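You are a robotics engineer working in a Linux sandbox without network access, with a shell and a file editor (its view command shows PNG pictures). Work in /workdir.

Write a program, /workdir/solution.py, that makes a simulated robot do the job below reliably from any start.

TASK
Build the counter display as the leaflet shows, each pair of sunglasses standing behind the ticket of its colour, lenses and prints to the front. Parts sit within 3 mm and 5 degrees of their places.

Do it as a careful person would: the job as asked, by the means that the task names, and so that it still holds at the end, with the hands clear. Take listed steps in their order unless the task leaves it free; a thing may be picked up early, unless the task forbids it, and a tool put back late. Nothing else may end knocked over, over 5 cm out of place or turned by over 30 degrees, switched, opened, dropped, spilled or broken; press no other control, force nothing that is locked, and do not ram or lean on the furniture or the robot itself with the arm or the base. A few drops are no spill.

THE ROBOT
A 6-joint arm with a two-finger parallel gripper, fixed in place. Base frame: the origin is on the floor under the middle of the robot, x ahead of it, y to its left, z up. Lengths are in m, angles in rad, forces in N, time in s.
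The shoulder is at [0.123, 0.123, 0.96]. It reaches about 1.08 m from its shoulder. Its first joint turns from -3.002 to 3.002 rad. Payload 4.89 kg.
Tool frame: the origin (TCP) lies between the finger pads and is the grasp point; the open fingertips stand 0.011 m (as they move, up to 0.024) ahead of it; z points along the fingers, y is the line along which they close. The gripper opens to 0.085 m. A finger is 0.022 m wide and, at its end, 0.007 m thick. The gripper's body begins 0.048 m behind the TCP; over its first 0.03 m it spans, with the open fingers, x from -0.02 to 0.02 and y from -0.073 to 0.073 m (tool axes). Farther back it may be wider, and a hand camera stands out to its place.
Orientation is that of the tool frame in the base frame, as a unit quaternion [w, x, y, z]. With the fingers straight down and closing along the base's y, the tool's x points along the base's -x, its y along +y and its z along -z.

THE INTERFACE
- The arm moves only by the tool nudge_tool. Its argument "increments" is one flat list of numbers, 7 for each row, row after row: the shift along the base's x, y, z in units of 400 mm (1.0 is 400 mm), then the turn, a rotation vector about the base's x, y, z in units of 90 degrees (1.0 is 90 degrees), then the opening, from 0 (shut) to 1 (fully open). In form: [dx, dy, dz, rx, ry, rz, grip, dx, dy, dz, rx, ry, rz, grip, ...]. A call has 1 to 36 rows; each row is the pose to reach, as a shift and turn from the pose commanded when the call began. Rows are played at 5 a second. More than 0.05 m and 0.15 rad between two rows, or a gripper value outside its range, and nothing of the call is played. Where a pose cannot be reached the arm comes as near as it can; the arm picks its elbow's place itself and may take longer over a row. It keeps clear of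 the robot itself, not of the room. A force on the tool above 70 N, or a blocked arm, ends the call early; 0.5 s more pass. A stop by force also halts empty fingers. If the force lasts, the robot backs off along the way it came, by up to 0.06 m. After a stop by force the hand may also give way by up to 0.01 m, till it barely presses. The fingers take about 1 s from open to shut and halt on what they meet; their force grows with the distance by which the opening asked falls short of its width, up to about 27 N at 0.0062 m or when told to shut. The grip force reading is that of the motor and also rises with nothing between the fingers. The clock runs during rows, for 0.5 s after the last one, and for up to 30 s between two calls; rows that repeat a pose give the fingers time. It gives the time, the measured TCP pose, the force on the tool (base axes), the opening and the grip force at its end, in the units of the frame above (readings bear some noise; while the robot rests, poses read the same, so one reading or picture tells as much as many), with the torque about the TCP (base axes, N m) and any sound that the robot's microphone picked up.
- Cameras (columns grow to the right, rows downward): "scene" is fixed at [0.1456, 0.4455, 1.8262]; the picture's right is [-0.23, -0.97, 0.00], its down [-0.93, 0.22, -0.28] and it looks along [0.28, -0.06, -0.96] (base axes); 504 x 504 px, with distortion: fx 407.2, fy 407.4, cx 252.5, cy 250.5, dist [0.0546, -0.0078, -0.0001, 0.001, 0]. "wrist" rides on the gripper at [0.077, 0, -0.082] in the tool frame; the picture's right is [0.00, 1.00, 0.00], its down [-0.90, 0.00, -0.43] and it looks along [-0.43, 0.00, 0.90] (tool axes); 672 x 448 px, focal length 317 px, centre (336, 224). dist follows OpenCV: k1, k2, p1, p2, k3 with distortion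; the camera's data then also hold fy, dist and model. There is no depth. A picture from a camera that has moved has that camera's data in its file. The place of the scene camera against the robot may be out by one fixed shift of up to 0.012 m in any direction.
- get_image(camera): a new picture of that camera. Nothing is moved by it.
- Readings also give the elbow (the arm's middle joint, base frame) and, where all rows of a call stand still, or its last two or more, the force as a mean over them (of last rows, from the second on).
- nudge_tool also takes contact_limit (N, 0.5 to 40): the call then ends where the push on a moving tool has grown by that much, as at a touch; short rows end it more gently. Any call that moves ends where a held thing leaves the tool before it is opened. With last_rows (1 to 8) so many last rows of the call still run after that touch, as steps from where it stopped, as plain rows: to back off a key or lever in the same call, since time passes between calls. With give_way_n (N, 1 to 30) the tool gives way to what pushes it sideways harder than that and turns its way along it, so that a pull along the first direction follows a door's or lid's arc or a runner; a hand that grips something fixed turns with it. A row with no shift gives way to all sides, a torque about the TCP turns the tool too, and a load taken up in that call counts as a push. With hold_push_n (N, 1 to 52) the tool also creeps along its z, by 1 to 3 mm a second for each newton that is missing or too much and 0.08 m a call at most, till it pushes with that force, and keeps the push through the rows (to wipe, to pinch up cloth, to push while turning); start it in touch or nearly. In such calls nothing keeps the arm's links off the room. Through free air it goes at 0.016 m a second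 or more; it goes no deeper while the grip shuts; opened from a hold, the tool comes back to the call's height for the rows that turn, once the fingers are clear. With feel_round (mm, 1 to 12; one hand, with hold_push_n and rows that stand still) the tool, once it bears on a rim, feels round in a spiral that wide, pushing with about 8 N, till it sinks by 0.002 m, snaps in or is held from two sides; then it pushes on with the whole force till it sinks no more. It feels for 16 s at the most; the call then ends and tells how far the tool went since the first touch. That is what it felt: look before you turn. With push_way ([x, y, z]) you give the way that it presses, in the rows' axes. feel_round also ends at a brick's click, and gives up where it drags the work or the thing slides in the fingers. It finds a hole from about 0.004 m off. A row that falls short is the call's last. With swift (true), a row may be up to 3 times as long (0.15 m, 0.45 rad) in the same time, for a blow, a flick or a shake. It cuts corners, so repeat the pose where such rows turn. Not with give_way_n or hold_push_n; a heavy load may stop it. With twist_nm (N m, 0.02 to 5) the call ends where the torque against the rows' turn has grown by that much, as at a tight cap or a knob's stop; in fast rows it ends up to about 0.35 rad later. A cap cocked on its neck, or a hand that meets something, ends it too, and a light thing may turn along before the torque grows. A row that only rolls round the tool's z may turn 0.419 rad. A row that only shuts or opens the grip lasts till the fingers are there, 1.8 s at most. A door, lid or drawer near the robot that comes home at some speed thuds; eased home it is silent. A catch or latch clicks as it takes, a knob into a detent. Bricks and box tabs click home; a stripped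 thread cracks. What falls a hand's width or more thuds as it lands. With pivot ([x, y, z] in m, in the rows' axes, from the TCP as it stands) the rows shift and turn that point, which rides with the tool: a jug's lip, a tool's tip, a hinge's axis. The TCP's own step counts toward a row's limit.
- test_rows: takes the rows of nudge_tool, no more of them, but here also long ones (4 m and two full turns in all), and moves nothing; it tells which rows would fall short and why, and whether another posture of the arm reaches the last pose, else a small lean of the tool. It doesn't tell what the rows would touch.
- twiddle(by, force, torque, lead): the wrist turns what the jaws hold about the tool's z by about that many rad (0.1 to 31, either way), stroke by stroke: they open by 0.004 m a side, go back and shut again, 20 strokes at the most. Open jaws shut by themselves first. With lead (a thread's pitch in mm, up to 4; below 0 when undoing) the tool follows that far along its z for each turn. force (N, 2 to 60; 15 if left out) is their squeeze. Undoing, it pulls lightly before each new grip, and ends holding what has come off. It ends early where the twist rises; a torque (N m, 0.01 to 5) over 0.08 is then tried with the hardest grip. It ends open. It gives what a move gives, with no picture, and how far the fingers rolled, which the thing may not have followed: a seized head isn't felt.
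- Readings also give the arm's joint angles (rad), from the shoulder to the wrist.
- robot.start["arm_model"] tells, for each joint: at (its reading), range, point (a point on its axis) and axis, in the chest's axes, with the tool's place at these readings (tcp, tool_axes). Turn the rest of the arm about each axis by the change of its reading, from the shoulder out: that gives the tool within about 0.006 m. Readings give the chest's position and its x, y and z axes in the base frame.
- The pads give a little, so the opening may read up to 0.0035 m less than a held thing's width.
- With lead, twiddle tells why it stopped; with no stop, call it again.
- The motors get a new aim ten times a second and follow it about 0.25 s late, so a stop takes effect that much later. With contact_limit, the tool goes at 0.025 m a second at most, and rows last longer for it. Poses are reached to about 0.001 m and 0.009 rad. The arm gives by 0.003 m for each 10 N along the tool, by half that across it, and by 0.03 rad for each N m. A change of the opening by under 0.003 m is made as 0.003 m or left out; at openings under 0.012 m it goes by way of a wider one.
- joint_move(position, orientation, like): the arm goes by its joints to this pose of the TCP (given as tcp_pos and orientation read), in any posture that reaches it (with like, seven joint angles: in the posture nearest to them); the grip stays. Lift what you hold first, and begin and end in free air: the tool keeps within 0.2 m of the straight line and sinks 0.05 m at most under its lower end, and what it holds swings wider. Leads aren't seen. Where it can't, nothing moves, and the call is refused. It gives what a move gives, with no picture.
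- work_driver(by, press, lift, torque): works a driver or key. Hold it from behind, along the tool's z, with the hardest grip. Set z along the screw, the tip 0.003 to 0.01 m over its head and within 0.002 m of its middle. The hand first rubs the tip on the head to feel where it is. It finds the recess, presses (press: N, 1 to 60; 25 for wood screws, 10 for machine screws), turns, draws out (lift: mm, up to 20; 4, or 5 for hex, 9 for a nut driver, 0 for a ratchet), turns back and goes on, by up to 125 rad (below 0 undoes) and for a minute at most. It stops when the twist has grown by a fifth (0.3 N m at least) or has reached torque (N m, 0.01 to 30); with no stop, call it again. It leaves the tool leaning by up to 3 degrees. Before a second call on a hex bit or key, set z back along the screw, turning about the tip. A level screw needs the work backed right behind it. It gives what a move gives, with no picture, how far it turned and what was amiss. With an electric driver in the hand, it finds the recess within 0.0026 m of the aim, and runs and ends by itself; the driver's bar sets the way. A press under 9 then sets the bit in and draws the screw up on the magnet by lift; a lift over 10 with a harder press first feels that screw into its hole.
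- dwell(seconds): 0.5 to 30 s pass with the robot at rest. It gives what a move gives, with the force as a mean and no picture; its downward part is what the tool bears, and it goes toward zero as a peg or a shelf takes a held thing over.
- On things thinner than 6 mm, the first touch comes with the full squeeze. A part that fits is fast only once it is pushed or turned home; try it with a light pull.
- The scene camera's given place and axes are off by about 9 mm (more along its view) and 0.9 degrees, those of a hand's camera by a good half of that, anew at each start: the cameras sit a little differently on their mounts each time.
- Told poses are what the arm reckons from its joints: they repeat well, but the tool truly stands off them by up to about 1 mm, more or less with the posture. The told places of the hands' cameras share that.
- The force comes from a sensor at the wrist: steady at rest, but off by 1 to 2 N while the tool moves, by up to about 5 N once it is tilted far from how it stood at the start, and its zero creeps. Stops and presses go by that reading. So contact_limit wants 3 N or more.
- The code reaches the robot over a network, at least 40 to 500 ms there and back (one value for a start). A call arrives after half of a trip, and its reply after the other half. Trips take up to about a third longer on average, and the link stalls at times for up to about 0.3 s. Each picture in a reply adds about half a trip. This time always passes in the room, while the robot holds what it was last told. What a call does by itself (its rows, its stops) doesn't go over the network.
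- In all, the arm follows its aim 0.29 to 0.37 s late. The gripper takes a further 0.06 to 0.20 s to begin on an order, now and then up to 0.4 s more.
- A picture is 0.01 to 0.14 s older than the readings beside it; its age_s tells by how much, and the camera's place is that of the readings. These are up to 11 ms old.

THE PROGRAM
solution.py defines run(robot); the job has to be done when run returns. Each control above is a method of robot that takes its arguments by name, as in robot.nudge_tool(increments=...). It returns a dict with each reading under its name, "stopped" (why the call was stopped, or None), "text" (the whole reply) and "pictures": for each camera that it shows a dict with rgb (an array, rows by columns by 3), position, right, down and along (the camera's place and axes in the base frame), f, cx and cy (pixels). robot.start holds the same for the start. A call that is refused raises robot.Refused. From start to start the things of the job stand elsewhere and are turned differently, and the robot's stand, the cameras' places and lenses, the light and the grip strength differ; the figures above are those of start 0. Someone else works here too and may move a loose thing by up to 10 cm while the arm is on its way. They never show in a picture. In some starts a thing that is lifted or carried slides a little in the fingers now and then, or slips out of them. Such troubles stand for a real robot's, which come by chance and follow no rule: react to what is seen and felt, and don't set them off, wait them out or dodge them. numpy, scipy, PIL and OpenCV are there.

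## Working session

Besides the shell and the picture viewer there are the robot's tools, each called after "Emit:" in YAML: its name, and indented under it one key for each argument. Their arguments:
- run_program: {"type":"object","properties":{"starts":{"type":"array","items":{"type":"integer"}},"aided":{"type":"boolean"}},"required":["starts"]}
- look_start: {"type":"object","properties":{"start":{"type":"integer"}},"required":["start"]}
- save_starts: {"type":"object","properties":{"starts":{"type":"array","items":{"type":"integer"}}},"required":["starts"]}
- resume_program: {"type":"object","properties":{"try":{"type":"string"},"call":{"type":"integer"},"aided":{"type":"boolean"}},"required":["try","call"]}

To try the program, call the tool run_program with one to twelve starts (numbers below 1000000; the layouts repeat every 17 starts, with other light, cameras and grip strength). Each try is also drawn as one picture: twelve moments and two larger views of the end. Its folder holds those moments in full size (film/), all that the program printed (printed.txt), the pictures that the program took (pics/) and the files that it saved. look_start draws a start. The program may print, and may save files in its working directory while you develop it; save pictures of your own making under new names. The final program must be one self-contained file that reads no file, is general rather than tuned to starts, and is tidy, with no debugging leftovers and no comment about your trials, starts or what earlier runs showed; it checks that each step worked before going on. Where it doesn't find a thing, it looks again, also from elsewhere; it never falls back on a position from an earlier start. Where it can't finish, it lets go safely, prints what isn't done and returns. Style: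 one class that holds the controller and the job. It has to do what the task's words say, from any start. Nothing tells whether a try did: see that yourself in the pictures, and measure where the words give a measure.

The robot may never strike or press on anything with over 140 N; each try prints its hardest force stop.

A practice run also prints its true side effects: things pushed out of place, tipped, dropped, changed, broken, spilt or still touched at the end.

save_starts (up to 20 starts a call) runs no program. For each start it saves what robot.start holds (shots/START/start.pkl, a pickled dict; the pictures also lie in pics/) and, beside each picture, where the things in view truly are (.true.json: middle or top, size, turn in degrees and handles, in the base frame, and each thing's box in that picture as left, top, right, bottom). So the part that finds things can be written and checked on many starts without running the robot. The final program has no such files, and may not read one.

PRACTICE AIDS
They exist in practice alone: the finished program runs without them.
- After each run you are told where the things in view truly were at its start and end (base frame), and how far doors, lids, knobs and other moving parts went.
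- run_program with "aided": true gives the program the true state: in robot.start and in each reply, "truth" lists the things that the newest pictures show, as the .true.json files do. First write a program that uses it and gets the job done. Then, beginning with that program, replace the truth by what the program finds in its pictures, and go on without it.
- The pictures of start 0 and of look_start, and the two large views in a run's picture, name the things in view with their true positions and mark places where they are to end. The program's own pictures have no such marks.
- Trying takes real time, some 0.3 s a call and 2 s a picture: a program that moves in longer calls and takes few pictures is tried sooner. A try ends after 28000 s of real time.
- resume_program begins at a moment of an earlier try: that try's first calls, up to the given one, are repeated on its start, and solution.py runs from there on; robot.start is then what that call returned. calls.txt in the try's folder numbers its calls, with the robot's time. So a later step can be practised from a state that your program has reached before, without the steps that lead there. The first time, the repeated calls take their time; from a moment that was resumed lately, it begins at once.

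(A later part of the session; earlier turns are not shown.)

```bash
cd /workdir; cat part1.py
```

```text
"""Builds the sunglasses counter display that the leaflet shows.

All lengths are in mm and all poses are 4 x 4 matrices in the robot's base frame.
A part's own frame has x to the right, y to the back and z up from its underside.

The hand camera is calibrated on the display's base. Each part is found by its colour and then
fitted by its edges. A grasp is chosen that is free and within reach both where the part lies and
where it goes. Over its seat, part and seat are measured in one picture; the part is then lowered
by feel, let go and looked at again.
"""
import contextlib
import itertools
from types import SimpleNamespace

import cv2
import numpy as np
from scipy.optimize import least_squares, linear_sum_assignment, minimize
from scipy.spatial.transform import Rotation
from dbg import DBG

DEG = np.pi / 180


class Record(SimpleNamespace):
    """Named fields, compared by identity."""
    __eq__, __ne__, __hash__ = object.__eq__, object.__ne__, object.__hash__


class Setback(Exception):
    """A step did not work."""


# ---------------------------------------------------------------- poses

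def pose(x=0.0, y=0.0, z=0.0, yaw=0.0):
    c, s = np.cos(yaw), np.sin(yaw)
    return np.array([[c, -s, 0, x], [s, c, 0, y], [0, 0, 1, z], [0, 0, 0, 1.0]])


def twist(v):
    """The pose of a shift v[:3] and a rotation vector v[3:]; also for rows of them."""
    v = np.asarray(v, float)
    T = np.zeros(v.shape[:-1] + (4, 4))
    T[..., :3, :3] = Rotation.from_rotvec(v[..., 3:6]).as_matrix()
    T[..., :3, 3] = v[..., :3]
    T[..., 3, 3] = 1
    return T


def turn(axis, angle):
    return twist(np.r_[0, 0, 0, np.eye(3)["xyz".index(axis)] * angle])


def inv(T):
    return np.linalg.inv(T)


def apply(T, P):
    return np.asarray(P, float) @ T[:3, :3].T + T[:3, 3]


def yaw_of(T):
    return np.arctan2(T[1, 0], T[0, 0])


def rotvec(T):
    return Rotation.from_matrix(T[..., :3, :3]).as_rotvec()


def shifted(T, d):
    U = T.copy()
    U[:3, 3] += d
    return U


def raised(T, dz):
    return shifted(T, (0, 0, dz))


def apart(A, B):
    return np.linalg.norm(A[..., :3, 3] - B[..., :3, 3], axis=-1)


def angle(A, B):
    return np.linalg.norm(rotvec(A @ inv(B)), axis=-1)


def angle_about(axis, a, b):
    return np.arctan2((np.cross(a, b) * axis).sum(-1), (a * b).sum(-1))


DOWN = np.diag([-1.0, 1, -1, 1])
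MOUNT = pose(77, 0, -81.7, 90 * DEG) @ turn("x", -25.5 * DEG)
ON_SIDE, ON_FACE = turn("y", 90 * DEG), turn("x", 90 * DEG)
TABLE_GUESS = 740.0


# ---------------------------------------------------------------- shapes

def block(w, d, z0, z1, x=0.0, y=0.0):
    return [[x - w / 2, y - d / 2, z0], [x + w / 2, y + d / 2, z1]]


def rim(w, d, z, x=0.0, y=0.0):
    c = [(x + a * w / 2, y + b * d / 2, z) for a, b in ((-1, -1), (1, -1), (1, 1), (-1, 1))]
    return [(c[i], c[(i + 1) % 4]) for i in range(4)]


def corners(w, d, z0, z1):
    return [((a * w / 2, b * d / 2, z0), (a * w / 2, b * d / 2, z1)) for a in (-1, 1) for b in (-1, 1)]


def cuboid(w, d, h):
    return rim(w, d, 0) + rim(w, d, h) + corners(w, d, 0, h)


def shape(name, lines, boxes, step, **more):
    """Points, directions and radii along a thing's edges and round bars, the boxes that it fills, and how it is handled.

    tone, bar, level: its material, and its outline (length, width, free margin) from above at that height.
    turns: in how many ways it fits its seat. sided: its outline tells front from back.
    lettering: half width, bottom and top of the print on its front.
    play: how it may shift and lean in a rack, as the spans and steps of a search and the spreads of a fit.
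    grips: (yaw of the jaws, x, y, z of the pads' middle, how far the fingertips pass that point, cost).
    falls: the turns by which it may lie after a fall.
    """
    points, directions = [], []
    for line in lines:
        a, b = (np.r_[end, 0.0][:4] for end in line)
        length = np.linalg.norm((b - a)[:3])
        n = max(1, round(length / step))
        inset = 0 if a[3] else min(1.2 / length, 0.2)
        points.append(a + (b - a) * (inset + (1 - 2 * inset) * (np.arange(n)[:, None] + 0.5) / n))
        directions.append(np.tile((b - a)[:3] / length, (n, 1)))
    points, boxes = np.vstack(points), np.array(boxes, float)
    return Record(**dict(dict(tone=None, turns=1, sided=False, lettering=None, screens=boxes, falls=()), **more), name=name, boxes=boxes,
                  P=points[:, :3], R=points[:, 3], D=np.vstack(directions), size=boxes[:, 1].max(0) - boxes[:, 0].min(0))


def outline(form, eye):
    """Points and directions along a shape's edges; those of its round bars depend on the eye's place."""
    if not form.R.any():
        return form.P, form.D
    rays = form.P - eye
    across = np.cross(form.D, rays)
    across *= (form.R / np.linalg.norm(across, axis=1))[:, None]
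    P = np.vstack([rays + across, rays - across])
    passing = (rays ** 2).sum(1) - (P @ rays.T) ** 2 / (P ** 2).sum(1)[:, None]
    free = (passing > np.maximum(form.R - 0.4, 0) ** 2 - 1e-3).all(1)
    return P[free] + eye, np.vstack([form.D, form.D])[free]


def peg_play(height):
    return (1, 1, 0, 9 / height, 9 / height, 0), (1, 1, 1, 1.3 / height, 1.3 / height, 1), (0.6, 0.6, 0.4, 0.01, 0.01, 0.02)


def post(name, height):
    top = rim(16, 16, height) + rim(10, 10, height + 8.6) + rim(7.2, 7.2, height + 10)
    lines = cuboid(16, 16, height) + top + corners(10, 10, height, height + 8.6)
    return shape(name, lines, [block(16, 16, 0, height), block(10, 10, height, height + 8.6)], 1.5,
                 tone="metal", bar=(15, 15, 8), level=height + 4, turns=4, play=peg_play(height), falls=[ON_SIDE],
                 grips=[(yaw, 0, 0, height - down, 9, cost) for yaw in (0, 90) for down, cost in ((11, 0), (6, 0.6))])


def upright():
    half = [(-9, -6), (9, -6), (9, -3.3), (3.5, -3.3), (3.5, 3.3), (9, 3.3)]
    top = [(s * x, s * y, 166) for s in (1, -1) for x, y in half]
    lines = list(zip(top, top[1:] + top[:1])) * 2 + rim(20, 14, 164.9) + rim(20, 14, 0) * 2 + corners(20, 14, 0, 164.9)
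    boxes = [block(20, 3.4, 0, 166, 0, s * 5.3) for s in (-1, 1)] + [block(8, 14, 0, 166)]
    return shape("upright", lines, boxes, 2.0, screens=np.array([block(20, 14, 0, 164.9), block(18, 12, 0, 166)]),
                 tone="metal", bar=(20, 14, 8), level=166, turns=2, play=peg_play(166), falls=[ON_SIDE, ON_SIDE @ turn("z", 90 * DEG)],
                 grips=[(yaw, 0, 0, 146, 12, yaw / 90) for yaw in (0, 90)])


def sunglasses():
    lens = [(7.8, 34, 3.2), (13.2, 42, 3.1), (23.5, 44.4, 3.1), (46.3, 44.6, 3.1), (57, 42, 3), (60.4, 32.6, 3.1), (59.4, 20, 2.9),
            (55.6, 8.5, 2.3), (47, 3, 2.1), (35, 2, 2), (24.5, 3, 2.1), (15.6, 10, 2.4), (11, 20, 2.4), (7.8, 34, 3.2)]
    brow = [(12, 37.2, 3.3), (22, 40.5, 3.3), (35, 41.2, 3.3), (48, 40.3, 3.3), (57, 37.3, 3.3)]
    bridge = [(0, 33, 2.1), (8, 31.3, 2.1)]
    temples = [[(-64, 1.8, 33.5), (25, 10.1, 33.5), (43.6, 10.7, 26.5), (57.7, 11.2, 16), (69.7, 11.3, 5.5)],
               [(64, 1.8, 33.5), (-25, 3, 33.5), (-45, 2.6, 27.5), (-57.3, 2.4, 16), (-69.8, 2, 5.5)]]
    chains = [[(s * x, -10.2, z, r) for x, z, r in chain] for s in (-1, 1) for chain in (lens, brow, bridge)]
    chains += [[(*point, 1.8) for point in temple] for temple in temples]
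    ends = [(w, d, h, s * x, y, z) for s in (-1, 1)
            for w, d, h, x, y, z in ((7.8, 11.7, 10, 66.2, -7, 29.9), (5, 4.5, 5, 66.5, 1.1, 33.5))]
    lines = [line for chain in chains for line in zip(chain, chain[1:])]
    lines += [np.add(line, end[3:]) for end in ends for line in cuboid(*end[:3])]
    screens = [block(w, d, z, z + h, x, y) for w, d, h, x, y, z in ends] + [block(38, 1, 9, 38, s * 35, -10.2) for s in (-1, 1)]
    return shape("sunglasses", lines, [block(144, 26, 0, 40), block(126, 6, 0, 47, 0, -10)], 2.0, screens=np.array(screens),
                 sided=True, bar=(140, 20, 12), level=32, falls=[ON_FACE, inv(ON_FACE) @ turn("z", -5 * DEG), turn("x", -150 * DEG)],
                 grips=[(0, x, 0.04 * x - 1.25, 35, past, cost + 6 * (x == 0)) for x in (-24, 24, 0) for past, cost in ((9, 0), (6, 0.6))])


HOLES = [(x, y, w, d) for s in (-1, 1)
         for x, y, w, d in ((85 * s, -56, 16.6, 16.6), (85 * s, 16, 16.6, 16.6), (75 * s, 74, 20.6, 14.6))]
BASE = shape("base", rim(350, 190, 22) + [e for x, y, w, d in HOLES for e in rim(w, d, 20.8, x, y) * 2],
             [block(350, 190, 0, 20.6)], 3.0, sided=True, tone="wood", bar=(350, 190, 25), level=22)
SLOT = rim(38.6, 5.6, 22, 0, -19.5)
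CRADLE = shape("cradle", cuboid(162, 51, 22) + rim(162, 51, 12) + rim(156, 33, 20.6, 0, 6) + SLOT * 3 + (SLOT * 2 + rim(162, 51, 22))[1::2] * 2
               + rim(12, 12, 0, 0, 6) * 4,
               [block(162, 51, 0, 20.6)], 2.0, sided=True, tone="white", bar=(162, 51, 8), level=21, falls=[ON_FACE @ ON_FACE, ON_FACE, inv(ON_FACE), ON_SIDE, inv(ON_SIDE)],
               grips=[(0, x, 0, z, 8, abs(x) / 8 + (z - 12) / 7) for x in (0, -12, 12, -25, 25, -40, 40) for z in (12, 16)])
HEADER = shape("header", cuboid(196, 26, 36) + (rim(22, 16, 0, -75) + rim(22, 16, 0, 75)) * 3, [block(196, 26, 0, 36)], 2.0,
               tone="wood", bar=(196, 28, 12), level=30, falls=[ON_FACE, ON_FACE @ ON_FACE, ON_SIDE],
               lettering=(75, 8, 28), grips=[(0, 0, 0, z, past, cost) for z, past, cost in ((20, 11, 0), (26, 11, 0.6), (30, 6, 4))])
MIRROR = shape("mirror", cuboid(140, 3, 138) + rim(140, 3, 138)[1::2] * 5 + rim(140, 3, 0)[1::2] * 3, [block(140, 3, 0, 138)], 2.0, turns=2, falls=[ON_FACE],
               play=((3, 0, 0, 0.07, 0, 0.012), (1, 1, 1, 0.007, 1, 0.012), (1, 0.5, 0.5, 0.02, 0.001, 0.01)),
               grips=[(0, 0, 0, z, 11, (118 - z) / 50) for z in (118, 98, 87, 80)])
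TICKET = shape("ticket", cuboid(36, 3, 24) + (rim(36, 3, 24)[1::2] + rim(36, 3, 0)[1::2]) * 2, [block(36, 3, 0, 24)], 1.0, bar=(36, 6, 8), level=20,
               play=((2, 0, 0, 0.33, 0, 0.03), (1, 1, 1, 0.03, 1, 0.03), (0.6, 0.15, 0.2, 0.03, 0.005, 0.015)),
               falls=[ON_FACE, ON_SIDE], lettering=(13, 2, 23), grips=[(0, 0, 0, 19, 7, 0), (0, 0, 0, 19, 4, 0.6)])
TALL_POST, SHORT_POST, UPRIGHT, GLASSES = post("tall post", 86), post("short post", 36), upright(), sunglasses()
POST_RACK = shape("post rack", cuboid(300, 50, 20), [block(300, 50, 0, 20)], 3.0, tone="slate", bar=(300, 50, 15), level=18)
TICKET_RACK = shape("ticket rack", cuboid(240, 32, 12), [block(240, 32, 0, 12)], 3.0, tone="slate", bar=(240, 32, 12), level=11)
STAND = shape("mirror stand", cuboid(160, 56, 24) + rim(144, 7, 24), [block(160, 56, 0, 24)], 3.0,
              tone="slate", bar=(160, 54, 12), level=20)
RACKS = {POST_RACK: [(pose(x, 0, 6, np.pi / 2), (UPRIGHT, TALL_POST)) for x in range(-125, 126, 50)],
         TICKET_RACK: [(pose(x, 0, 5), (TICKET,)) for x in (-90, -30, 30, 90)], STAND: [(pose(z=6), (MIRROR,))]}
REST = pose(0, -20, 22)
SHEET = pose(z=45) @ turn("x", 60 * DEG)
PLAN = shape("plan", apply(SHEET, rim(126, 68.4, 0)), [block(126, 1, -2, -1)], 2.0, tone="wood", bar=(126, 70, 12), level=45)
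EDGE = shape("table's edge", [((-200, 0, 0), (200, 0, 0))], [block(2000, 900, -50, -6, 0, 450)], 3.0)
PLAN_SCALE = 126 / 350
LEAFLET = np.array([block(440, 316, -60, 0, -98, 102)])

# The ranges of tints(), less those of the table, that each material takes.
TONES = {"white": ((-0.16, 0.07), (0.08, 0.36), (-0.22, 9)), "metal": ((-0.2, 0.03), (0.09, 0.36), (-0.5, 9)),
         "slate": ((-0.3, -0.06), (0.13, 0.42), (-1.1, -0.08)), "wood": ((0.13, 0.8), (-0.45, 0.15), (-1.7, 0.1)),
         "pink": ((0.18, 9), (0.17, 9), (-9, 9)), "yellow": ((0.04, 0.42), (-9, -0.33), (-9, 9)),
         "blue": ((-9, -0.07), (0.42, 9), (-9, 9)), "green": ((-9, -0.18), (-0.9, 0.1), (-9, 9))}
COLOURS = ("pink", "yellow", "blue", "green")

# Where a part is tried, beside its measured seat; the seat is measured anew before each round.
AIMS = [[(0, 0)], [(0, 0), (1.2, 0), (-1.2, 0), (0, 1.2), (0, -1.2)], [(0, 0), (2.4, 0), (-2.4, 0), (0, 2.4), (0, -2.4)],
        [(1.5, 1.5), (-1.5, -1.5), (1.5, -1.5), (-1.5, 1.5), (3.6, 0), (-3.6, 0)]]


def fingertip(gap):
    """How far the fingertips stand ahead of the tool's origin."""
    return np.sqrt(57.5 ** 2 - (gap / 2 - 5.5) ** 2) - 33


def hand_boxes(gap):
    """The boxes that the hand fills: six for the fingers, eight for their links, then palm and camera."""
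    h, t = gap / 2, fingertip(gap)
    swing = 0.58 - np.arcsin((h - 5.5) / 57.5)
    joint, knuckle = np.array([h + 25.5, t - 51]), np.array([30.6, -83.5]) + 31.7 * np.array([np.cos(swing), np.sin(swing)])
    parts = [(h, h + 7.5, 11, t - 38, t), (h + 3, h + 14, 8, t - 38, t - 12), (h + 1, h + 24, 14, t - 50, t - 33)]
    for s in (0, 1 / 3, 2 / 3, 1):
        y, z = joint + s * (knuckle - joint)
        parts.append((min(h + 1, h + 1 + s * (5 - h)), y + 6.5, 20, z - 9, z + 7))
    return np.array([block(2 * w, b - a, z0, z1, 0, s * (a + b) / 2) for a, b, w, z0, z1 in parts for s in (-1, 1)]
                    + [block(40, 40, -76, -48), block(80, 80, -200, -76), block(60, 64, -125, -70, 70)])


def hidden(eye, P, boxes, margin):
    """Which of the points lie behind a box, seen from the eye."""
    d = P - eye
    d = np.where(abs(d) < 1e-9, 1e-9, d)[:, None]
    a, b = (boxes[:, 0] - margin - eye) / d, (boxes[:, 1] + margin - eye) / d
    near, far = np.minimum(a, b).max(2), np.maximum(a, b).min(2)
    return ((near < far) & (near < 1) & (far > 0)).any(1)


def solids(T, boxes):
    """The middle poses and half sizes of boxes given in the frames T."""
    frames = np.tile(np.eye(4), (len(boxes), 1, 1))
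    frames[:, :3, 3] = boxes.mean(1)
    return T[..., None, :, :] @ frames, (boxes[:, 1] - boxes[:, 0]) / 2


def obstacles(things, fixtures=()):
    """The boxes of things and fixtures, all in one list."""
    return [np.concatenate(part) for part in zip(*(solids(t.T, t.form.boxes) for t in things), *fixtures)]


def gaps(A, a, B, b):
    """The least distance, or a little less, from each of the boxes (A, a) to any of the boxes (B, b)."""
    A, a = A[..., None, :3, :].astype(np.float32), a[..., None, :].astype(np.float32)
    B, b = B[:, :3].astype(np.float32), b.astype(np.float32)
    R = abs(A[..., :3].swapaxes(-1, -2) @ B[..., :3])
    d = (B[..., 3] - A[..., 3])[..., None]
    own = abs((d * A[..., :3]).sum(-2)) - a - (R * b[:, None]).sum(-1)
    other = abs((d * B[..., :3]).sum(-2)) - b - (R * a[..., None]).sum(-2)
    return np.maximum(own, other).max(-1).min(-1)


def thing_at(form, T, colour=None, on=None, **more):
    """A thing of the job.

    on, slot, sunk: the rack or base that carries it, its pose on that, and how deep it sits.
    home: the same for the rack that it came from. origin: where it was last picked up.
    astray: it has to be searched for. failed: the grasps that did not work on it.
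    """
    return Record(**dict(dict(slot=None, sunk=0.0, home=None), **more), form=form, T=T, origin=T, colour=colour, on=on, astray=False, failed=[])


def extent(form, T):
    """The lowest and the highest corner of the upright box round a shape at T."""
    P, R = apply(T, form.P), form.R[:, None]
    return np.array([(P - R).min(0), (P + R).max(0)])


def middle(form, T):
    """The level frame at the middle of a shape, with its x along the longest side that shows from above."""
    along = T[:2, np.argmax(form.size * np.linalg.norm(T[:2, :3], axis=0) * (1.1, 1, 0.9))]
    return pose(*apply(T, (0, 0, form.size[2] / 2)), np.arctan2(along[1], along[0]))


def stands(T):
    return T[2, 2] > np.cos(25 * DEG)


def retreat(T, distance):
    """The tool's pose so far back from T: straight up, or along the fingers where one of them lies beneath the other."""
    return T @ pose(z=-distance) if abs(T[2, 1]) > 0.3 else raised(T, distance)


def overlap(form, T, other):
    return gaps(*solids(T, form.boxes), *solids(other.T, other.form.boxes)).min() < -5


# ---------------------------------------------------------------- pictures

def sample(image, uv):
    flat = uv.reshape(-1, 2).astype(np.float32)
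    n = len(flat)
    flat = np.vstack([flat, np.zeros((1024 - n % 1024, 2), np.float32)]).reshape(-1, 1024, 2)
    out = cv2.remap(image, flat, None, cv2.INTER_LINEAR, borderMode=cv2.BORDER_REPLICATE)
    return out.reshape(-1, *image.shape[2:])[:n].reshape(*uv.shape[:-1], *image.shape[2:])


def pixels(view, C):
    """Pixel places of points given in the camera's frame."""
    xy = C[..., :2] / np.maximum(C[..., 2:], 1e-3)
    if view.dist is not None:
        r2 = np.minimum((xy ** 2).sum(-1, keepdims=True), 2.0)
        xy = xy * (1 + view.dist[0] * r2 + view.dist[1] * r2 ** 2)
    return xy * view.f + view.centre


def in_picture(view, uv, border=4):
    h, w = view.rgb.shape[:2]
    return (uv[..., 0] > border) & (uv[..., 0] < w - 1 - border) & (uv[..., 1] > border) & (uv[..., 1] < h - 1 - border)


def tints(rgb):
    """Log ratios of red and of blue to green, and log brightness."""
    log = np.log(rgb + 6)
    return np.stack([log[..., 0] - log[..., 1], log[..., 2] - log[..., 1], log[..., 1]], -1)


def ramp(x, lo, hi):
    return np.clip((x - lo) / (hi - lo), 0, 1)


def edge_offsets(view, uv, normal, reach):
    """How far along its normal the nearest strong edge lies from each point, and its strength."""
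    s = np.arange(-reach - 1, reach + 1.01, 0.5)
    line = uv[:, None] + s[:, None] * normal[:, None]
    along = (normal[:, ::-1] * (1, -1))[:, None]
    profile = sum(sample(view.smooth, line + k * along) for k in (-1.2, 0, 1.2)) / 3
    g = np.linalg.norm(profile[:, 2:] - profile[:, :-2], axis=2) / (profile[:, 1:-1].mean((1, 2))[:, None] + 30)
    s, a, b, c = s[2:-2], g[:, :-2], g[:, 1:-1], g[:, 2:]
    peaks = (b >= a) & (b > c)
    k = np.argmax(peaks * np.sqrt(b) * np.exp(-0.5 * (s / (0.7 * reach)) ** 2), axis=1)
    a, b, c, peak = (m[np.arange(len(k)), k] for m in (a, b, c, peaks))
    return s[k] + 0.25 * (a - c) / np.minimum(a - 2 * b + c, -1e-9) * peak, b * peak


def slopes(view, blur):
    """The picture's structure tensor at that blur, relative to its brightness."""
    if blur not in view.slopes:
        image = cv2.GaussianBlur(view.rgb, (0, 0), blur)
        gain = (max(blur, 1.0) / (image.mean(2, keepdims=True) + 30)).astype(np.float32)
        gx, gy = (cv2.Sobel(image, -1, dx, 1 - dx, ksize=1) * gain / 2 for dx in (1, 0))
        view.slopes[blur] = np.stack([(gx * gx).sum(2), (gx * gy).sum(2), (gy * gy).sum(2)], -1)
    return view.slopes[blur]


def find_bars(evidence, cell, length, width, ring, count):
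    """The places (column, row, yaw, score) where a bar of that size best fits a map."""
    half = int(np.hypot(length / 2 + ring, width / 2 + ring) / cell) + 2
    X, Y = np.meshgrid(*[np.arange(-half, half + 1) * cell] * 2)
    best, best_yaw = np.full(evidence.shape, -9, np.float32), np.zeros(evidence.shape)
    step = min(15 * DEG, 0.6 * width / length, 4 * cell / length)
    for yaw in np.arange(0, np.pi / (2 if length == width else 1), step):
        out = np.maximum(abs(X * np.cos(yaw) + Y * np.sin(yaw)) - length / 2,
                         abs(Y * np.cos(yaw) - X * np.sin(yaw)) - width / 2)
        inside = np.clip(0.5 - out / cell, 0, 1)
        around = np.clip(0.5 - (out - ring) / cell, 0, 1) - inside
        kernel = (inside / inside.sum() - around / around.sum()).astype(np.float32)
        score = cv2.filter2D(evidence, -1, kernel, borderType=cv2.BORDER_CONSTANT)
        best_yaw[score > best] = yaw
        best = np.maximum(best, score)
    found = []
    rows, columns = np.indices(best.shape)
    for _ in range(count):
        row, column = np.unravel_index(np.argmax(best), best.shape)
        yaw = best_yaw[row, column]
        found.append((column, row, yaw, best[row, column]))
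        dx, dy = (columns - column) * cell, (rows - row) * cell
        best[(abs(dx * np.cos(yaw) + dy * np.sin(yaw)) < 0.6 * length + 8)
             & (abs(dy * np.cos(yaw) - dx * np.sin(yaw)) < 0.6 * width + 8)] = -9
    return found
```

```bash
cd /workdir; cat part2.py
```

```text
class DisplayBuilder:
    """The arm's controller, its eyes and the job."""

    def __init__(self, robot):
        self.robot = robot
        self.eye = MOUNT.copy()
        self.table = TABLE_GUESS
        self.things, self.fixtures, self.seats = [], [], []
        self.base = self.held = self.grip = None
        self.opening = 85.0
        self.take_reading(robot.start)
        self.measure_arm(robot.start)

    # ------------------------------------------------------------ the arm

    def take_reading(self, reading):
        self.reading = reading
        self.tool = np.eye(4)
        self.tool[:3, :3] = Rotation.from_quat(np.roll(reading["orientation"], -1)).as_matrix()
        self.tool[:3, 3] = np.array(reading["tcp_pos"]) * 1000
        self.gap = reading["finger_gap"] * 1000
        self.force = np.array(reading["ft_force"])

    def measure_arm(self, start):
        model = start["arm_model"]
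        p = np.array(model["point"] + [model["tcp"]]) * 1000
        side = np.array(model["axis"][1])
        flat = p - np.outer(p @ side, side)
        self.arm = Record(root=p[0] + np.array(start["chest position"]) * 1000, offset=(p[6] - p[0]) @ side,
                          upper=np.linalg.norm(flat[3] - flat[1]), fore=np.linalg.norm(flat[4] - flat[3]),
                          wrist=np.linalg.norm(np.cross(p[7] - p[5], model["axis"][6])),
                          hand=(p[7] - p[5]) @ model["axis"][6], roll=model["range"][6][1] - 0.12,
                          fold=np.add(model["range"][4], (0.1, -0.1)) - np.pi / 2)

    def bearing(self, T):
        return np.arctan2(T[..., 1, 3] - self.arm.root[1], T[..., 0, 3] - self.arm.root[0])

    def posture(self, T):
        """Where the joints stand for tool poses T, the reach to spare, and the angles of the wrist's first and last joints."""
        arm, z = self.arm, T[..., :3, 2]
        hub = T[..., :3, 3] - arm.hand * z - arm.root
        q = np.arctan2(hub[..., 1], hub[..., 0]) - np.arcsin(np.minimum(arm.offset / np.hypot(hub[..., 0], hub[..., 1]), 1))
        side = np.stack([-np.sin(q), np.cos(q), 0 * q], -1)
        link = np.cross(z, side)
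        link /= np.linalg.norm(link, axis=-1, keepdims=True)
        wrist = hub - arm.wrist * link - arm.offset * side
        span = np.linalg.norm(wrist, axis=-1, keepdims=True)
        ahead = np.minimum((span ** 2 + arm.upper ** 2 - arm.fore ** 2) / (2 * span), arm.upper)
        elbow = (wrist * ahead + np.cross(wrist, side) * np.sqrt(arm.upper ** 2 - ahead ** 2)) / span
        back, bend = -T[..., :3, 0], wrist + arm.offset * side
        joints = [hub, hub - 25 * z, bend, bend - 25 * link, wrist, wrist - 20 * side]
        joints += [wrist + s * (elbow - wrist) for s in (0.2, 0.4, 0.6)]
        return Record(joints=np.stack(joints, -2) + arm.root, spare=arm.upper + arm.fore - 5 - span[..., 0],
                      fold=angle_about(side, link, wrist - elbow), roll=angle_about(z, link, back))

    def reaches(self, T, margin=0.0):
        posture = self.posture(T)
        return (posture.spare > margin) & (abs(posture.roll) < self.arm.roll) & (posture.fold == np.clip(posture.fold, *self.arm.fold))

    def within_reach(self, T):
        """The poses, each drawn in toward the robot as far as the arm needs."""
        T = np.array(T)
        for _ in range(6):
            inward = (self.arm.root - T[..., :3, 3]) * (1, 1, 0)
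            inward /= np.linalg.norm(inward, axis=-1, keepdims=True)
            T[..., :3, 3] += inward * np.maximum(-self.posture(T).spare, 0)[..., None]
        return T

    def highest(self, T, extra):
        """The pose T, raised by as much of the extra height as the arm reaches."""
        poses = np.array([raised(T, more) for more in np.linspace(extra, 0, 10)])
        return poses[np.argmax(np.r_[self.reaches(poses[:-1], 2), True])]

    def between(self, A, B, step=15.0):
        """Poses from A to B, with the wrist rolling the way that its joint allows."""
        ends = np.array([A, B])
        roll, bearing = self.posture(ends).roll, self.bearing(ends)
        level = [pose(yaw=-b) @ T @ turn("z", -r) for T, b, r in zip(ends, bearing, roll)]
        lean = rotvec(level[1] @ inv(level[0]))
        swing = np.linalg.norm(lean) + abs(roll[1] - roll[0] - bearing[1] + bearing[0])
        n = int(max(apart(A, B), 150 * swing) / step) + 1
        s = np.arange(1, n + 1)[:, None] / n
        spin = np.eye(6)[5]
        path = (twist(spin * (bearing[0] + s * (bearing[1] - bearing[0]))) @ twist(s * np.r_[0, 0, 0, lean]) @ level[0]
                @ twist(spin * (roll[0] + s * (roll[1] - roll[0]))))
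        path[:, :3, 3] = A[:3, 3] + s * (B[:3, 3] - A[:3, 3])
        return path

    def paced(self, A, path, pace):
        """Rows from A along a path of close poses, so many mm each."""
        path = np.concatenate([[A], path])
        moves = np.c_[np.diff(path[:, :3, 3], axis=0), rotvec(path[1:] @ inv(path[:-1]))]
        cost = np.maximum(np.linalg.norm(moves[:, :3], axis=1), np.linalg.norm(moves[:, 3:], axis=1) / 0.003) / pace
        clock = np.r_[0, np.cumsum(cost + 1e-9)]
        rows = []
        for t in np.linspace(0, clock[-1], int(clock[-1]) + 2)[1:]:
            i = min(np.searchsorted(clock, t), len(moves)) - 1
            part = moves[i] * (t - clock[i]) / (clock[i + 1] - clock[i])
            rows.append(twist(np.r_[0, 0, 0, part[3:]]) @ path[i])
            rows[-1][:3, 3] = path[i, :3, 3] + part[:3]
        return rows

    def play(self, poses, **options):
        """Plays the poses as rows; tells whether all of them ran."""
        origin = self.tool
        for first in range(0, len(poses), 36):
            chunk = np.array(poses[first:first + 36])
            rows = np.c_[(chunk[:, :3, 3] - origin[:3, 3]) / 400, rotvec(chunk @ inv(origin)) / (np.pi / 2),
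                         np.full(len(chunk), np.clip(self.opening / 85, 0, 1))]
            try:
                self.take_reading(self.robot.nudge_tool(increments=rows.ravel().tolist(), **options))
            except self.robot.Refused as refusal:
                raise Setback(f"a move was refused: {refusal}")
            DBG.move(self, chunk[-1], options)
            if angle(self.tool, chunk[-1]) < 0.004:
                self.tool[:3, :3] = chunk[-1][:3, :3]
            if self.held and (self.gap < max(0.15 * self.held.width, 1) or "left the tool" in (self.reading["stopped"] or "")):
                part, self.held = self.held, None
                behind = part.origin[:3, 3] - (self.tool @ self.grip)[:3, 3]
                part.T, part.astray = shifted(self.tool @ self.grip, behind * 70 / max(np.linalg.norm(behind), 140)), True
                raise Setback(f"the {part.form.name} left the fingers")
            if self.reading["stopped"] or "out of reach" in self.reading["text"]:
                return False
            origin = chunk[-1]
        return True

    def move(self, goal, pace=20.0, **options):
        """Goes straight to the goal."""
        rows = self.paced(self.tool, self.between(self.tool, goal), pace)
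        return self.play(rows + rows[-1:] * 2, **options)

    def align(self, goal, **options):
        """Goes the last bit to the goal from one side, as the joints ignore the smallest steps; tells whether it met nothing."""
        beside = shifted(goal, pose(yaw=self.bearing(goal))[:3, :3] @ (-1, 3, 2))
        for _ in range(4):
            if not self.play(self.paced(self.tool, beside[None], 4.0) + [beside] + [goal] * 3, **options):
                return False
            DBG("align", self.tool[:3, 3] - goal[:3, 3])
            if np.linalg.norm(self.tool[:2, 3] - goal[:2, 3]) < 0.35:
                break
        return True

    def set_opening(self, opening):
        self.opening = opening
        self.play([self.tool] * 3)

    def clearance(self, poses, gap, things, load=None):
        """How near the hand, the arm and a load come to the things and fixtures, at each of the poses."""
        B, b = obstacles(things, self.fixtures)
        own = np.tile(np.eye(4), (len(poses), 9, 1, 1))
        own[..., :3, 3] = self.posture(poses).joints
        bodies = [(*solids(poses, hand_boxes(gap)), 0), (own, np.zeros((9, 3)), 48)]
        if load is not None:
            bodies += [(*solids(pose(z=sag) @ poses @ self.grip, load.form.boxes), 0) for sag in (0, -12)]
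        least = np.full(len(poses), 60.0)
        for A, a, radius in bodies:
            lo, hi = A[..., :3, 3].reshape(-1, 3).min(0), A[..., :3, 3].reshape(-1, 3).max(0)
            span = (abs(B[:, :3, :3]) @ b[..., None])[..., 0] + np.linalg.norm(a, axis=1).max() + radius + 30
            near = ((B[:, :3, 3] + span > lo) & (B[:, :3, 3] - span < hi)).all(1)
            if near.any():
                least = np.minimum(least, gaps(A, a, B[near], b[near]).min(-1) - radius)
        return least

    def travel(self, goal, opening=None):
        """Goes to the goal on the lowest way that is free, and arrives with that opening."""
        start, goal, best = self.tool, self.within_reach(goal), None
        if opening is not None and self.clearance(start[None], opening, self.things)[0] > 10:
            self.opening = opening
        gap = self.gap if self.held else max(self.gap, self.opening)
        things = [t for t in self.things if t is not self.held]
        ends = np.array([start, goal])
        at_ends = self.clearance(ends, gap, things, self.held)
        for rise, pull in [(None, 0)] + sorted(itertools.product((0, 30, 70, 120, 180, 250), (0, 120, 240)), key=sum):
            stops = [start, goal]
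            if rise is not None:
                tops = [raised(T, ends[:, 2, 3].max() + rise - T[2, 3]) for T in ends]
                drawn = [shifted(T, pose(yaw=self.bearing(T))[:3, 0] * -min(pull, max(self.radius(T) - 480, 0))) for T in tops]
                stops[1:1] = [tops[0], *drawn, tops[1]] if pull else tops
            legs = [self.within_reach(self.between(A, B)) for A, B in zip(stops, stops[1:]) if apart(A, B) + angle(A, B) > 0.01]
            legs = legs or [goal[None]]
            path = np.concatenate(legs)
            away = [np.linalg.norm(path[:, :2, 3] - T[:2, 3], axis=1) + 100 * angle(path, T) for T in ends]
            needed = np.minimum(18, np.minimum(*(c - 1.5 + 0.25 * d for c, d in zip(at_ends, away))))
            margin = (self.clearance(path, gap, things, self.held) - needed).min()
            if best is None or margin > best[0]:
                best = margin, legs
            if margin >= 0:
                break
        DBG("travel", rise, pull, best[0], at_ends)
        if best[0] < -12:
            raise Setback("no free way was found")
        rows = [start]
        for leg in best[1]:
            rows += self.paced(rows[-1], leg, 35.0 if self.held else 45.0) + [leg[-1]]
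        if not self.play(rows[1:] + rows[-1:]) and apart(self.tool, goal) > 10:
            raise Setback("the arm was stopped on its way")
        if opening not in (None, self.opening):
            self.set_opening(opening)

    def radius(self, T):
        return np.linalg.norm(T[..., :2, 3] - self.arm.root[:2], axis=-1)

    def viewpoint(self, target, distance, heading, pitch=0.0, roll=0.0):
        """The tool pose from which the hand camera shows the target beside the fingers."""
        T = pose(*target, heading) @ turn("x", roll) @ turn("y", -pitch) @ DOWN
        return T @ inv(self.eye @ turn("x", 6 * DEG) @ pose(z=distance))

    def look(self, target, distance, heading=None, pitch=5 * DEG, roll=0.0):
        """Takes a picture of the target from about there, or from as near to there as is free and within reach."""
        heading = self.bearing(pose(*target)) if heading is None else heading
        options = sorted(itertools.product((0, 40, 80, 130, 190), (0, 10, 20, 30)), key=lambda o: o[0] + 5 * o[1])
        poses = np.array([self.viewpoint(target, distance + more, heading, pitch + lean * DEG, roll) for more, lean in options])
        drawn = self.within_reach(poses)
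        room = self.clearance(drawn, 85, [t for t in self.things if t is not self.held], self.held)
        cost = np.arange(len(poses)) + 0.3 * apart(poses, drawn) + 5 * np.maximum(25 - room, 0)
        self.travel(drawn[np.argmin(cost)], None if self.held else 85.0)
        return self.picture()

    # ------------------------------------------------------------ the eyes

    def picture(self, camera="wrist"):
        return self.make_view(self.robot.get_image(camera=camera)["pictures"][camera], camera == "wrist")

    def make_view(self, picture, on_hand):
        told = np.eye(4)
        told[:3, :3] = Rotation.from_matrix(np.array([picture[k] for k in ("right", "down", "along")]).T).as_matrix()
        told[:3, 3] = np.array(picture["position"]) * 1000
        rgb = picture["rgb"].astype(np.float32)
        view = Record(rgb=rgb, smooth=cv2.GaussianBlur(rgb, (0, 0), 0.6), f=picture["f"], dist=picture.get("dist"),
                      centre=np.array([picture["cx"], picture["cy"]]) - 0.5, slopes={}, tones={}, told=told, tool=None,
                      hand=hand_boxes(self.gap + 2 * bool(self.held))[:14])
        if on_hand:
            self.tool[:3, :3] = (told @ inv(MOUNT))[:3, :3]
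            view.tool = self.tool.copy()
            if self.held:
                self.held.T = self.tool @ self.grip
        DBG.view(self, view)
        return view

    def camera(self, view):
        return view.told if view.tool is None else view.tool @ self.eye

    def project(self, view, T, P):
        """The pixels of points in the frame T, and which of them the picture shows past the fingers."""
        C = apply(inv(self.camera(view)) @ T, P)
        uv = pixels(view, C)
        return uv, (C[..., 2] > 20) & in_picture(view, uv) & (sample(self.past_fingers(view), uv) > 0.9)

    def past_fingers(self, view):
        """A mask of the pixels that the fingers leave free."""
        if "free" not in view.tones:
            mask = view.tones["free"] = np.ones(view.rgb.shape[:2], np.float32)
            for lo, hi in view.hand[:10] + [[-1.5], [1.5]] if view.tool is not None else ():
                uv = pixels(view, apply(inv(self.eye), list(itertools.product(*zip(lo, hi)))))
                cv2.fillConvexPoly(mask, cv2.convexHull(np.clip(uv, -9999, 9999).astype(np.int32)), 0)
        return view.tones["free"]

    def tone(self, view, name):
        """How much each pixel looks like that material."""
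        if name not in view.tones:
            tint = tints(view.smooth) - self.cast
            bare = (abs(tint[::3, ::3, :2]).max(2) < 0.04) & (abs(tint[::3, ::3, 2]) < 0.5)
            tint[..., 2] -= np.median(tint[::3, ::3, 2][bare]) if bare.sum() > 500 else 0
            lo, hi = np.transpose(TONES[name]).astype(np.float32)
            soft = 0.04 + 0.4 * np.minimum(abs(lo), abs(hi))
            soft[2] = 0.19
            view.tones[name] = np.clip(np.minimum(tint - lo, hi - tint) / soft + 0.5, 0, 1).prod(2).astype(np.float32)
        return view.tones[name]

    def in_colour(self, view, colour):
        """The view with only that colour left in it."""
        if colour is None:
            return view
        image = np.repeat(self.tone(view, colour)[..., None] * 40 + 100, 3, axis=2)
        return Record(**dict(vars(view), rgb=image, smooth=image, slopes={}))

    def visible(self, view, form, T, others=()):
        """The edge points of a shape at T that a view shows, with their pixels and normals."""
        camera = self.camera(view)
        M = inv(camera) @ T
        P, D = outline(form, inv(M)[:3, 3])
        C = apply(M, P)
        uv = pixels(view, C)
        along = pixels(view, apply(M, P + D)) - uv
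        length = np.linalg.norm(along, axis=1)
        ok = (C[:, 2] > 20) & in_picture(view, uv) & (length * C[:, 2] / view.f > 0.15)
        screens = [(T, form.screens, -0.25), (view.tool, view.hand, 1.5)]
        for U, boxes, margin in screens + [(thing.T, thing.form.boxes, 0.5) for thing in others]:
            back = inv(U)
            ok[ok] = ~hidden(apply(back, camera[:3, 3]), apply(back @ T, P[ok]), boxes, margin)
        return Record(P=P[ok], uv=uv[ok], normal=along[ok, ::-1] * (-1, 1) / length[ok, None], length=length[ok])

    def search(self, form, T, views, spans, steps, others=(), about=None, probes=()):
        """The pose on a grid round T (shifts and turns in the frame 'about', else its own) that the edges bear out best.

        With probes, which are such shifts and turns, the edges that they would move count most.
        """
        about = T if about is None else about
        axes = [np.arange(-round(a / b), round(a / b) + 1) * b if a else [0] for a, b in zip(spans, steps)]
        poses = about @ twist(np.array(list(itertools.product(*axes)))) @ inv(about) @ T
        total, count = np.zeros(len(poses)), 0
        for view in views:
            edges = self.visible(view, form, T, others)
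            if len(edges.P) < 5:
                continue
            worth = np.ones(len(edges.P))
            if len(probes):
                moved = [self.project(view, about @ twist(probe) @ inv(about) @ T, edges.P)[0] - edges.uv for probe in probes]
                worth = edges.length * np.clip(abs((moved * edges.normal).sum(-1)).max(0) / 2, 0.1, 1)
            P, normal, worth = (a[::len(a) // 160 + 1] for a in (edges.P, edges.normal, worth))
            M = (inv(self.camera(view)) @ poses).astype(np.float32)
            C = P.astype(np.float32) @ M[:, :3, :3].transpose(0, 2, 1) + M[:, None, :3, 3]
            blur = float(np.clip(round(0.9 * steps[0] * view.f / np.median(C[0, :, 2])) / 2, 1, 6))
            weights = np.c_[normal[:, 0] ** 2, 2 * normal[:, 0] * normal[:, 1], normal[:, 1] ** 2].astype(np.float32)
            S = sample(slopes(view, blur), pixels(view, C))
            across = np.maximum((S * weights).sum(-1), 0)
            strength = np.sqrt(np.maximum(2 * across - S[..., 0] - S[..., 2], 0))
            total += (strength / (strength + 0.08)) @ worth
            count += worth.sum()
        return (poses[np.argmax(total)], total.max() / count) if count else (T, 0.0)

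    def adjust(self, sightings, sigma, reaches=(3, 2, 2, 1.5)):
        """Fits x, of spread sigma, so that shapes lie on the pictures' edges.

        A sighting holds a view, a shape, the shape's pose in that camera's frame as a function of x,
        and the things that may hide it.
        """
        sigma = np.add(sigma, 1e-6)
        x = np.zeros(len(sigma))
        for reach in reaches:
            rows = []
            for view, form, place, others in sightings:
                edges = self.visible(view, form, self.camera(view) @ place(x), others)
                if len(edges.P):
                    offset, strength = edge_offsets(view, edges.uv, edges.normal, reach)
                    nudged = np.array([place(x + e) for e in np.diag(sigma * 1e-3)])
                    moved = pixels(view, edges.P @ nudged[:, :3, :3].transpose(0, 2, 1) + nudged[:, None, :3, 3]) - edges.uv
                    rows.append(np.c_[-offset, ramp(strength, 0.02, 0.1), (moved * edges.normal).sum(2).T / 1e-3])
            if not rows:
                return Record(x=x, good=0.0, count=0, spread=sigma)
            rows = np.vstack(rows)
            r, trust, J, u = rows[:, 0], rows[:, 1], rows[:, 2:], np.zeros(len(x))
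            for _ in range(4):
                w = trust / (1 + ((r + J @ u) / (0.3 * reach)) ** 2) ** 2
                H = (J.T * w) @ J + np.eye(len(x))
                u = -np.linalg.solve(H, J.T @ (w * r) + x / sigma)
            x, r = x + u * sigma, r + J @ u
        return Record(x=x, good=np.mean((abs(r) < 0.47 * reach) & (trust > 0.2)), count=len(r),
                      spread=np.sqrt(np.diag(inv(H))) * sigma)

    def fit(self, form, T, views, sigma, others=(), about=None, log=True):
        """The pose near T, within the spreads sigma in the frame 'about' or its own, that fits the views' edges."""
        about = T if about is None else about
        rest = inv(about) @ T
        scale = np.clip(0.8 * views[-1].f / apart(self.camera(views[-1]), T @ pose(z=form.size[2])), 1, 1.6)
        result = self.adjust([(view, form, lambda x, M=inv(self.camera(view)) @ about: M @ twist(x) @ rest, others)
                              for view in views], sigma, np.array([3, 2, 2, 1.5]) * scale)
        result.T = about @ twist(result.x) @ rest
        log and DBG.fit(self, form, result, views, others)
        return result

    def fit_free(self, thing, T, views, scales=(1, 1)):
        """Fits a thing in all six freedoms, beginning at T with steps of so many mm."""
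        form, others, half = thing.form, self.around(thing), pose(z=thing.form.size[2] / 2)
        plain = [self.in_colour(view, thing.colour) for view in views]
        steps = np.r_[1, 1, 1, [2 / np.hypot(*np.delete(form.size, k)) for k in range(3)]]
        spans = np.minimum(5 * steps, (3, 3, 3, 0.2, 0.2, 0.2))
        for scale, freedoms in itertools.product(scales, ((0, 2, 4), (1, 2, 3), (0, 1, 5))):
            T = self.search(form, T, plain, scale * spans * np.isin(range(6), freedoms), scale * steps, others, T @ half)[0]
        return self.weigh(thing, self.fit(form, T, views, steps, others, T @ half), views)

    def weigh(self, thing, seen, views):
        """Adds to a fit how well the views bear it out, and spoils it where the thing's colour is missing."""
        form, others = thing.form, self.around(thing)
        plain = [self.in_colour(view, thing.colour) for view in views if thing.colour]
        seen.worth = self.search(form, seen.T, views + plain, (0,) * 6, (1,) * 6, others)[1]
        if thing.colour:
            core = np.array([0, 0, form.size[2] / 2])
            inside = [core + (self.visible(v, form, seen.T, others).P - core) * (0.7 if form is TICKET else 1) for v in views]
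            shown = [sample(self.tone(v, thing.colour), self.project(v, seen.T, P)[0]) for v, P in zip(views, inside)]
            seen.cover = max(tone.sum() / (len(tone) + 10) for tone in shown)
            if seen.cover < 0.2:
                seen.good = seen.worth = 0.0
        return seen

    def fit_colour(self, colour, T, views, span):
        """The pose near T on the table at which the views show most of a pair of sunglasses in its colour."""
        points, x = GLASSES.P[GLASSES.R > 0], np.zeros(3)

        def at(x):
            return pose(x[0], x[1], 0, x[2] / 60) @ pose(yaw=yaw_of(T), z=T[2, 3]) @ tumble

        tumble, spot = inv(pose(*T[:3, 3], yaw_of(T))) @ T, pose(*T[:2, 3])
        for blur in (3.0, 1.5):
            shown = []
            for view in views:
                M, ok = inv(self.camera(view)) @ spot, self.project(view, spot @ at(x), points)[1]
                if ok.sum() > 20:
                    width = blur * view.f / np.median(apply(M @ at(x), points[ok])[:, 2])
                    shown.append((view, M, points[ok], cv2.GaussianBlur(self.tone(view, colour), (0, 0), width)))
            if not shown:
                return T, 0.0

            def cover(x):
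                return np.concatenate([sample(image, pixels(v, apply(M @ at(x), P))) for v, M, P, image in shown]).mean()

            x = minimize(lambda x: 0.002 * x @ x / span ** 2 - cover(x), x, method="L-BFGS-B", options=dict(eps=0.1, maxiter=25)).x
        return spot @ at(x), cover(x)

    def plan_map(self, views, images, frame, size, cell):
        """The views' images laid onto the level plane of a frame, and averaged."""
        X, Y = np.meshgrid(*[np.arange(-s / 2, s / 2, cell) for s in size])
        P = apply(frame, np.stack([X, Y, 0 * X], -1).reshape(-1, 3))
        total, weight = np.zeros(len(P), np.float32), np.zeros(len(P), np.float32)
        for view, image in zip(views, images):
            eye = self.camera(view)[:3, 3]
            uv, ok = self.project(view, np.eye(4), P)
            w = ((eye[2] - frame[2, 3]) / np.linalg.norm(P[ok] - eye, axis=1)) ** 4
            total[ok] += w * sample(image, uv[ok])
            weight[ok] += w
        return (total / np.maximum(weight, 0.02)).reshape(X.shape)

    def bars(self, form, views, images, frame, size, count):
        """Poses and scores of the places on the table, within a rectangle, that look most like a shape from above."""
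        cell = 2.0 if form.bar[0] < 50 else 4.0
        frame = pose(*frame[:2, 3], self.table, yaw_of(frame))
        found = find_bars(self.plan_map(views, images, raised(frame, form.level), size, cell), cell, *form.bar, count)
        return [(frame @ pose(c * cell - size[0] / 2, r * cell - size[1] / 2, 0, yaw), score) for c, r, yaw, score in found]

    def best_views(self, views, form, T, count=3):
        """The views that show most of a thing, and from closest."""
        def worth(view):
            return self.project(view, T, form.P[::5])[1].mean() ** 2 / apart(self.camera(view), T)
        return sorted(views, key=worth)[-count:]

    def refine(self, form, T, views, colour=None, others=(), span=8.0):
        """Fits a thing that rests near T, whichever way round it is turned."""
        about = middle(form, T)
        flips = [T, about @ pose(yaw=np.pi) @ inv(about) @ T] if form.sided or not stands(T) else [T]
        if form is GLASSES:
            flips = [U for U, cover in (self.fit_colour(colour, U, views, span) for U in flips) if cover > 0.25]
            if not flips:
                return Record(T=T, good=0.0, count=0)
            span = 4.0
        radius = extent(form, inv(about) @ T)[1, 0]
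        spans, steps = (span, span, 0, 0, 0, min(span / radius, np.pi / 4)), (2, 2, 1, 1, 1, min(2 / radius, 0.15))
        found = [self.search(form, U, views, spans, steps, others, middle(form, U))[0] for U in flips]
        return max((self.fit(form, U, views, (3, 3, 0.5, 0.002, 0.002, 3 / radius), others, middle(form, U)) for U in found),
                   key=lambda seen: seen.good)

    def find(self, form, views, frame, size, count, colour=None, others=()):
        """Up to so many things of one form that stand on the table within a rectangle, the surest first."""
        found = []
        for T, score in self.bars(form, views, [self.tone(v, colour or form.tone) for v in views], frame, size, count + 8):
            if score > 0.15 and len(found) < count + 2 and not any(overlap(form, T, other) for other in others):
                seen = self.refine(form, T, self.best_views(views, form, T), colour, others)
                if self.convincing(form, seen):
                    found.append(thing_at(form, seen.T, colour, worth=seen.good * score))
        kept = []
        for thing in sorted(found, key=lambda thing: -thing.worth):
            if not any(overlap(form, thing.T, other) for other in kept):
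                kept.append(thing)
        return kept[:count]

    @staticmethod
    def convincing(form, seen):
        return seen.count >= 20 and seen.good > (0.38 if form is GLASSES else 0.45)

    def lettered(self, thing, view):
        """How strongly upright strokes show on the long face of a thing that the view sees, at what height, and whether that is its front."""
        front = apply(inv(thing.T), self.camera(view)[:3, 3])[1] < 0
        half, low, high = thing.form.lettering
        X, Z = np.meshgrid(np.arange(-half, half, 0.5), np.arange(max(low, thing.sunk - 1), high, 0.5))
        uv, ok = self.project(view, thing.T, np.stack([X, 0 * X + thing.form.size[1] * (0.5 - front), Z], -1))
        if ok.all(0).sum() < 20:
            return Record(contrast=0.0, height=high, front=front)
        face = cv2.GaussianBlur(np.log(sample(view.smooth, uv)[:, ok.all(0)] + 30), (0, 0), 1.0)
        up, along = (np.linalg.norm(slope, axis=2) for slope in np.gradient(face, axis=(0, 1)))
        rows = np.convolve(np.maximum(along - 0.2 * up, 0).mean(1), np.ones(6) / 6, "valid")
        DBG("lettering", thing.form.name, thing.colour, 1000 * rows.max(), Z[rows.argmax() + 3, 0], front)
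        return Record(contrast=rows.max(), height=Z[rows.argmax() + 3, 0], front=front)
```

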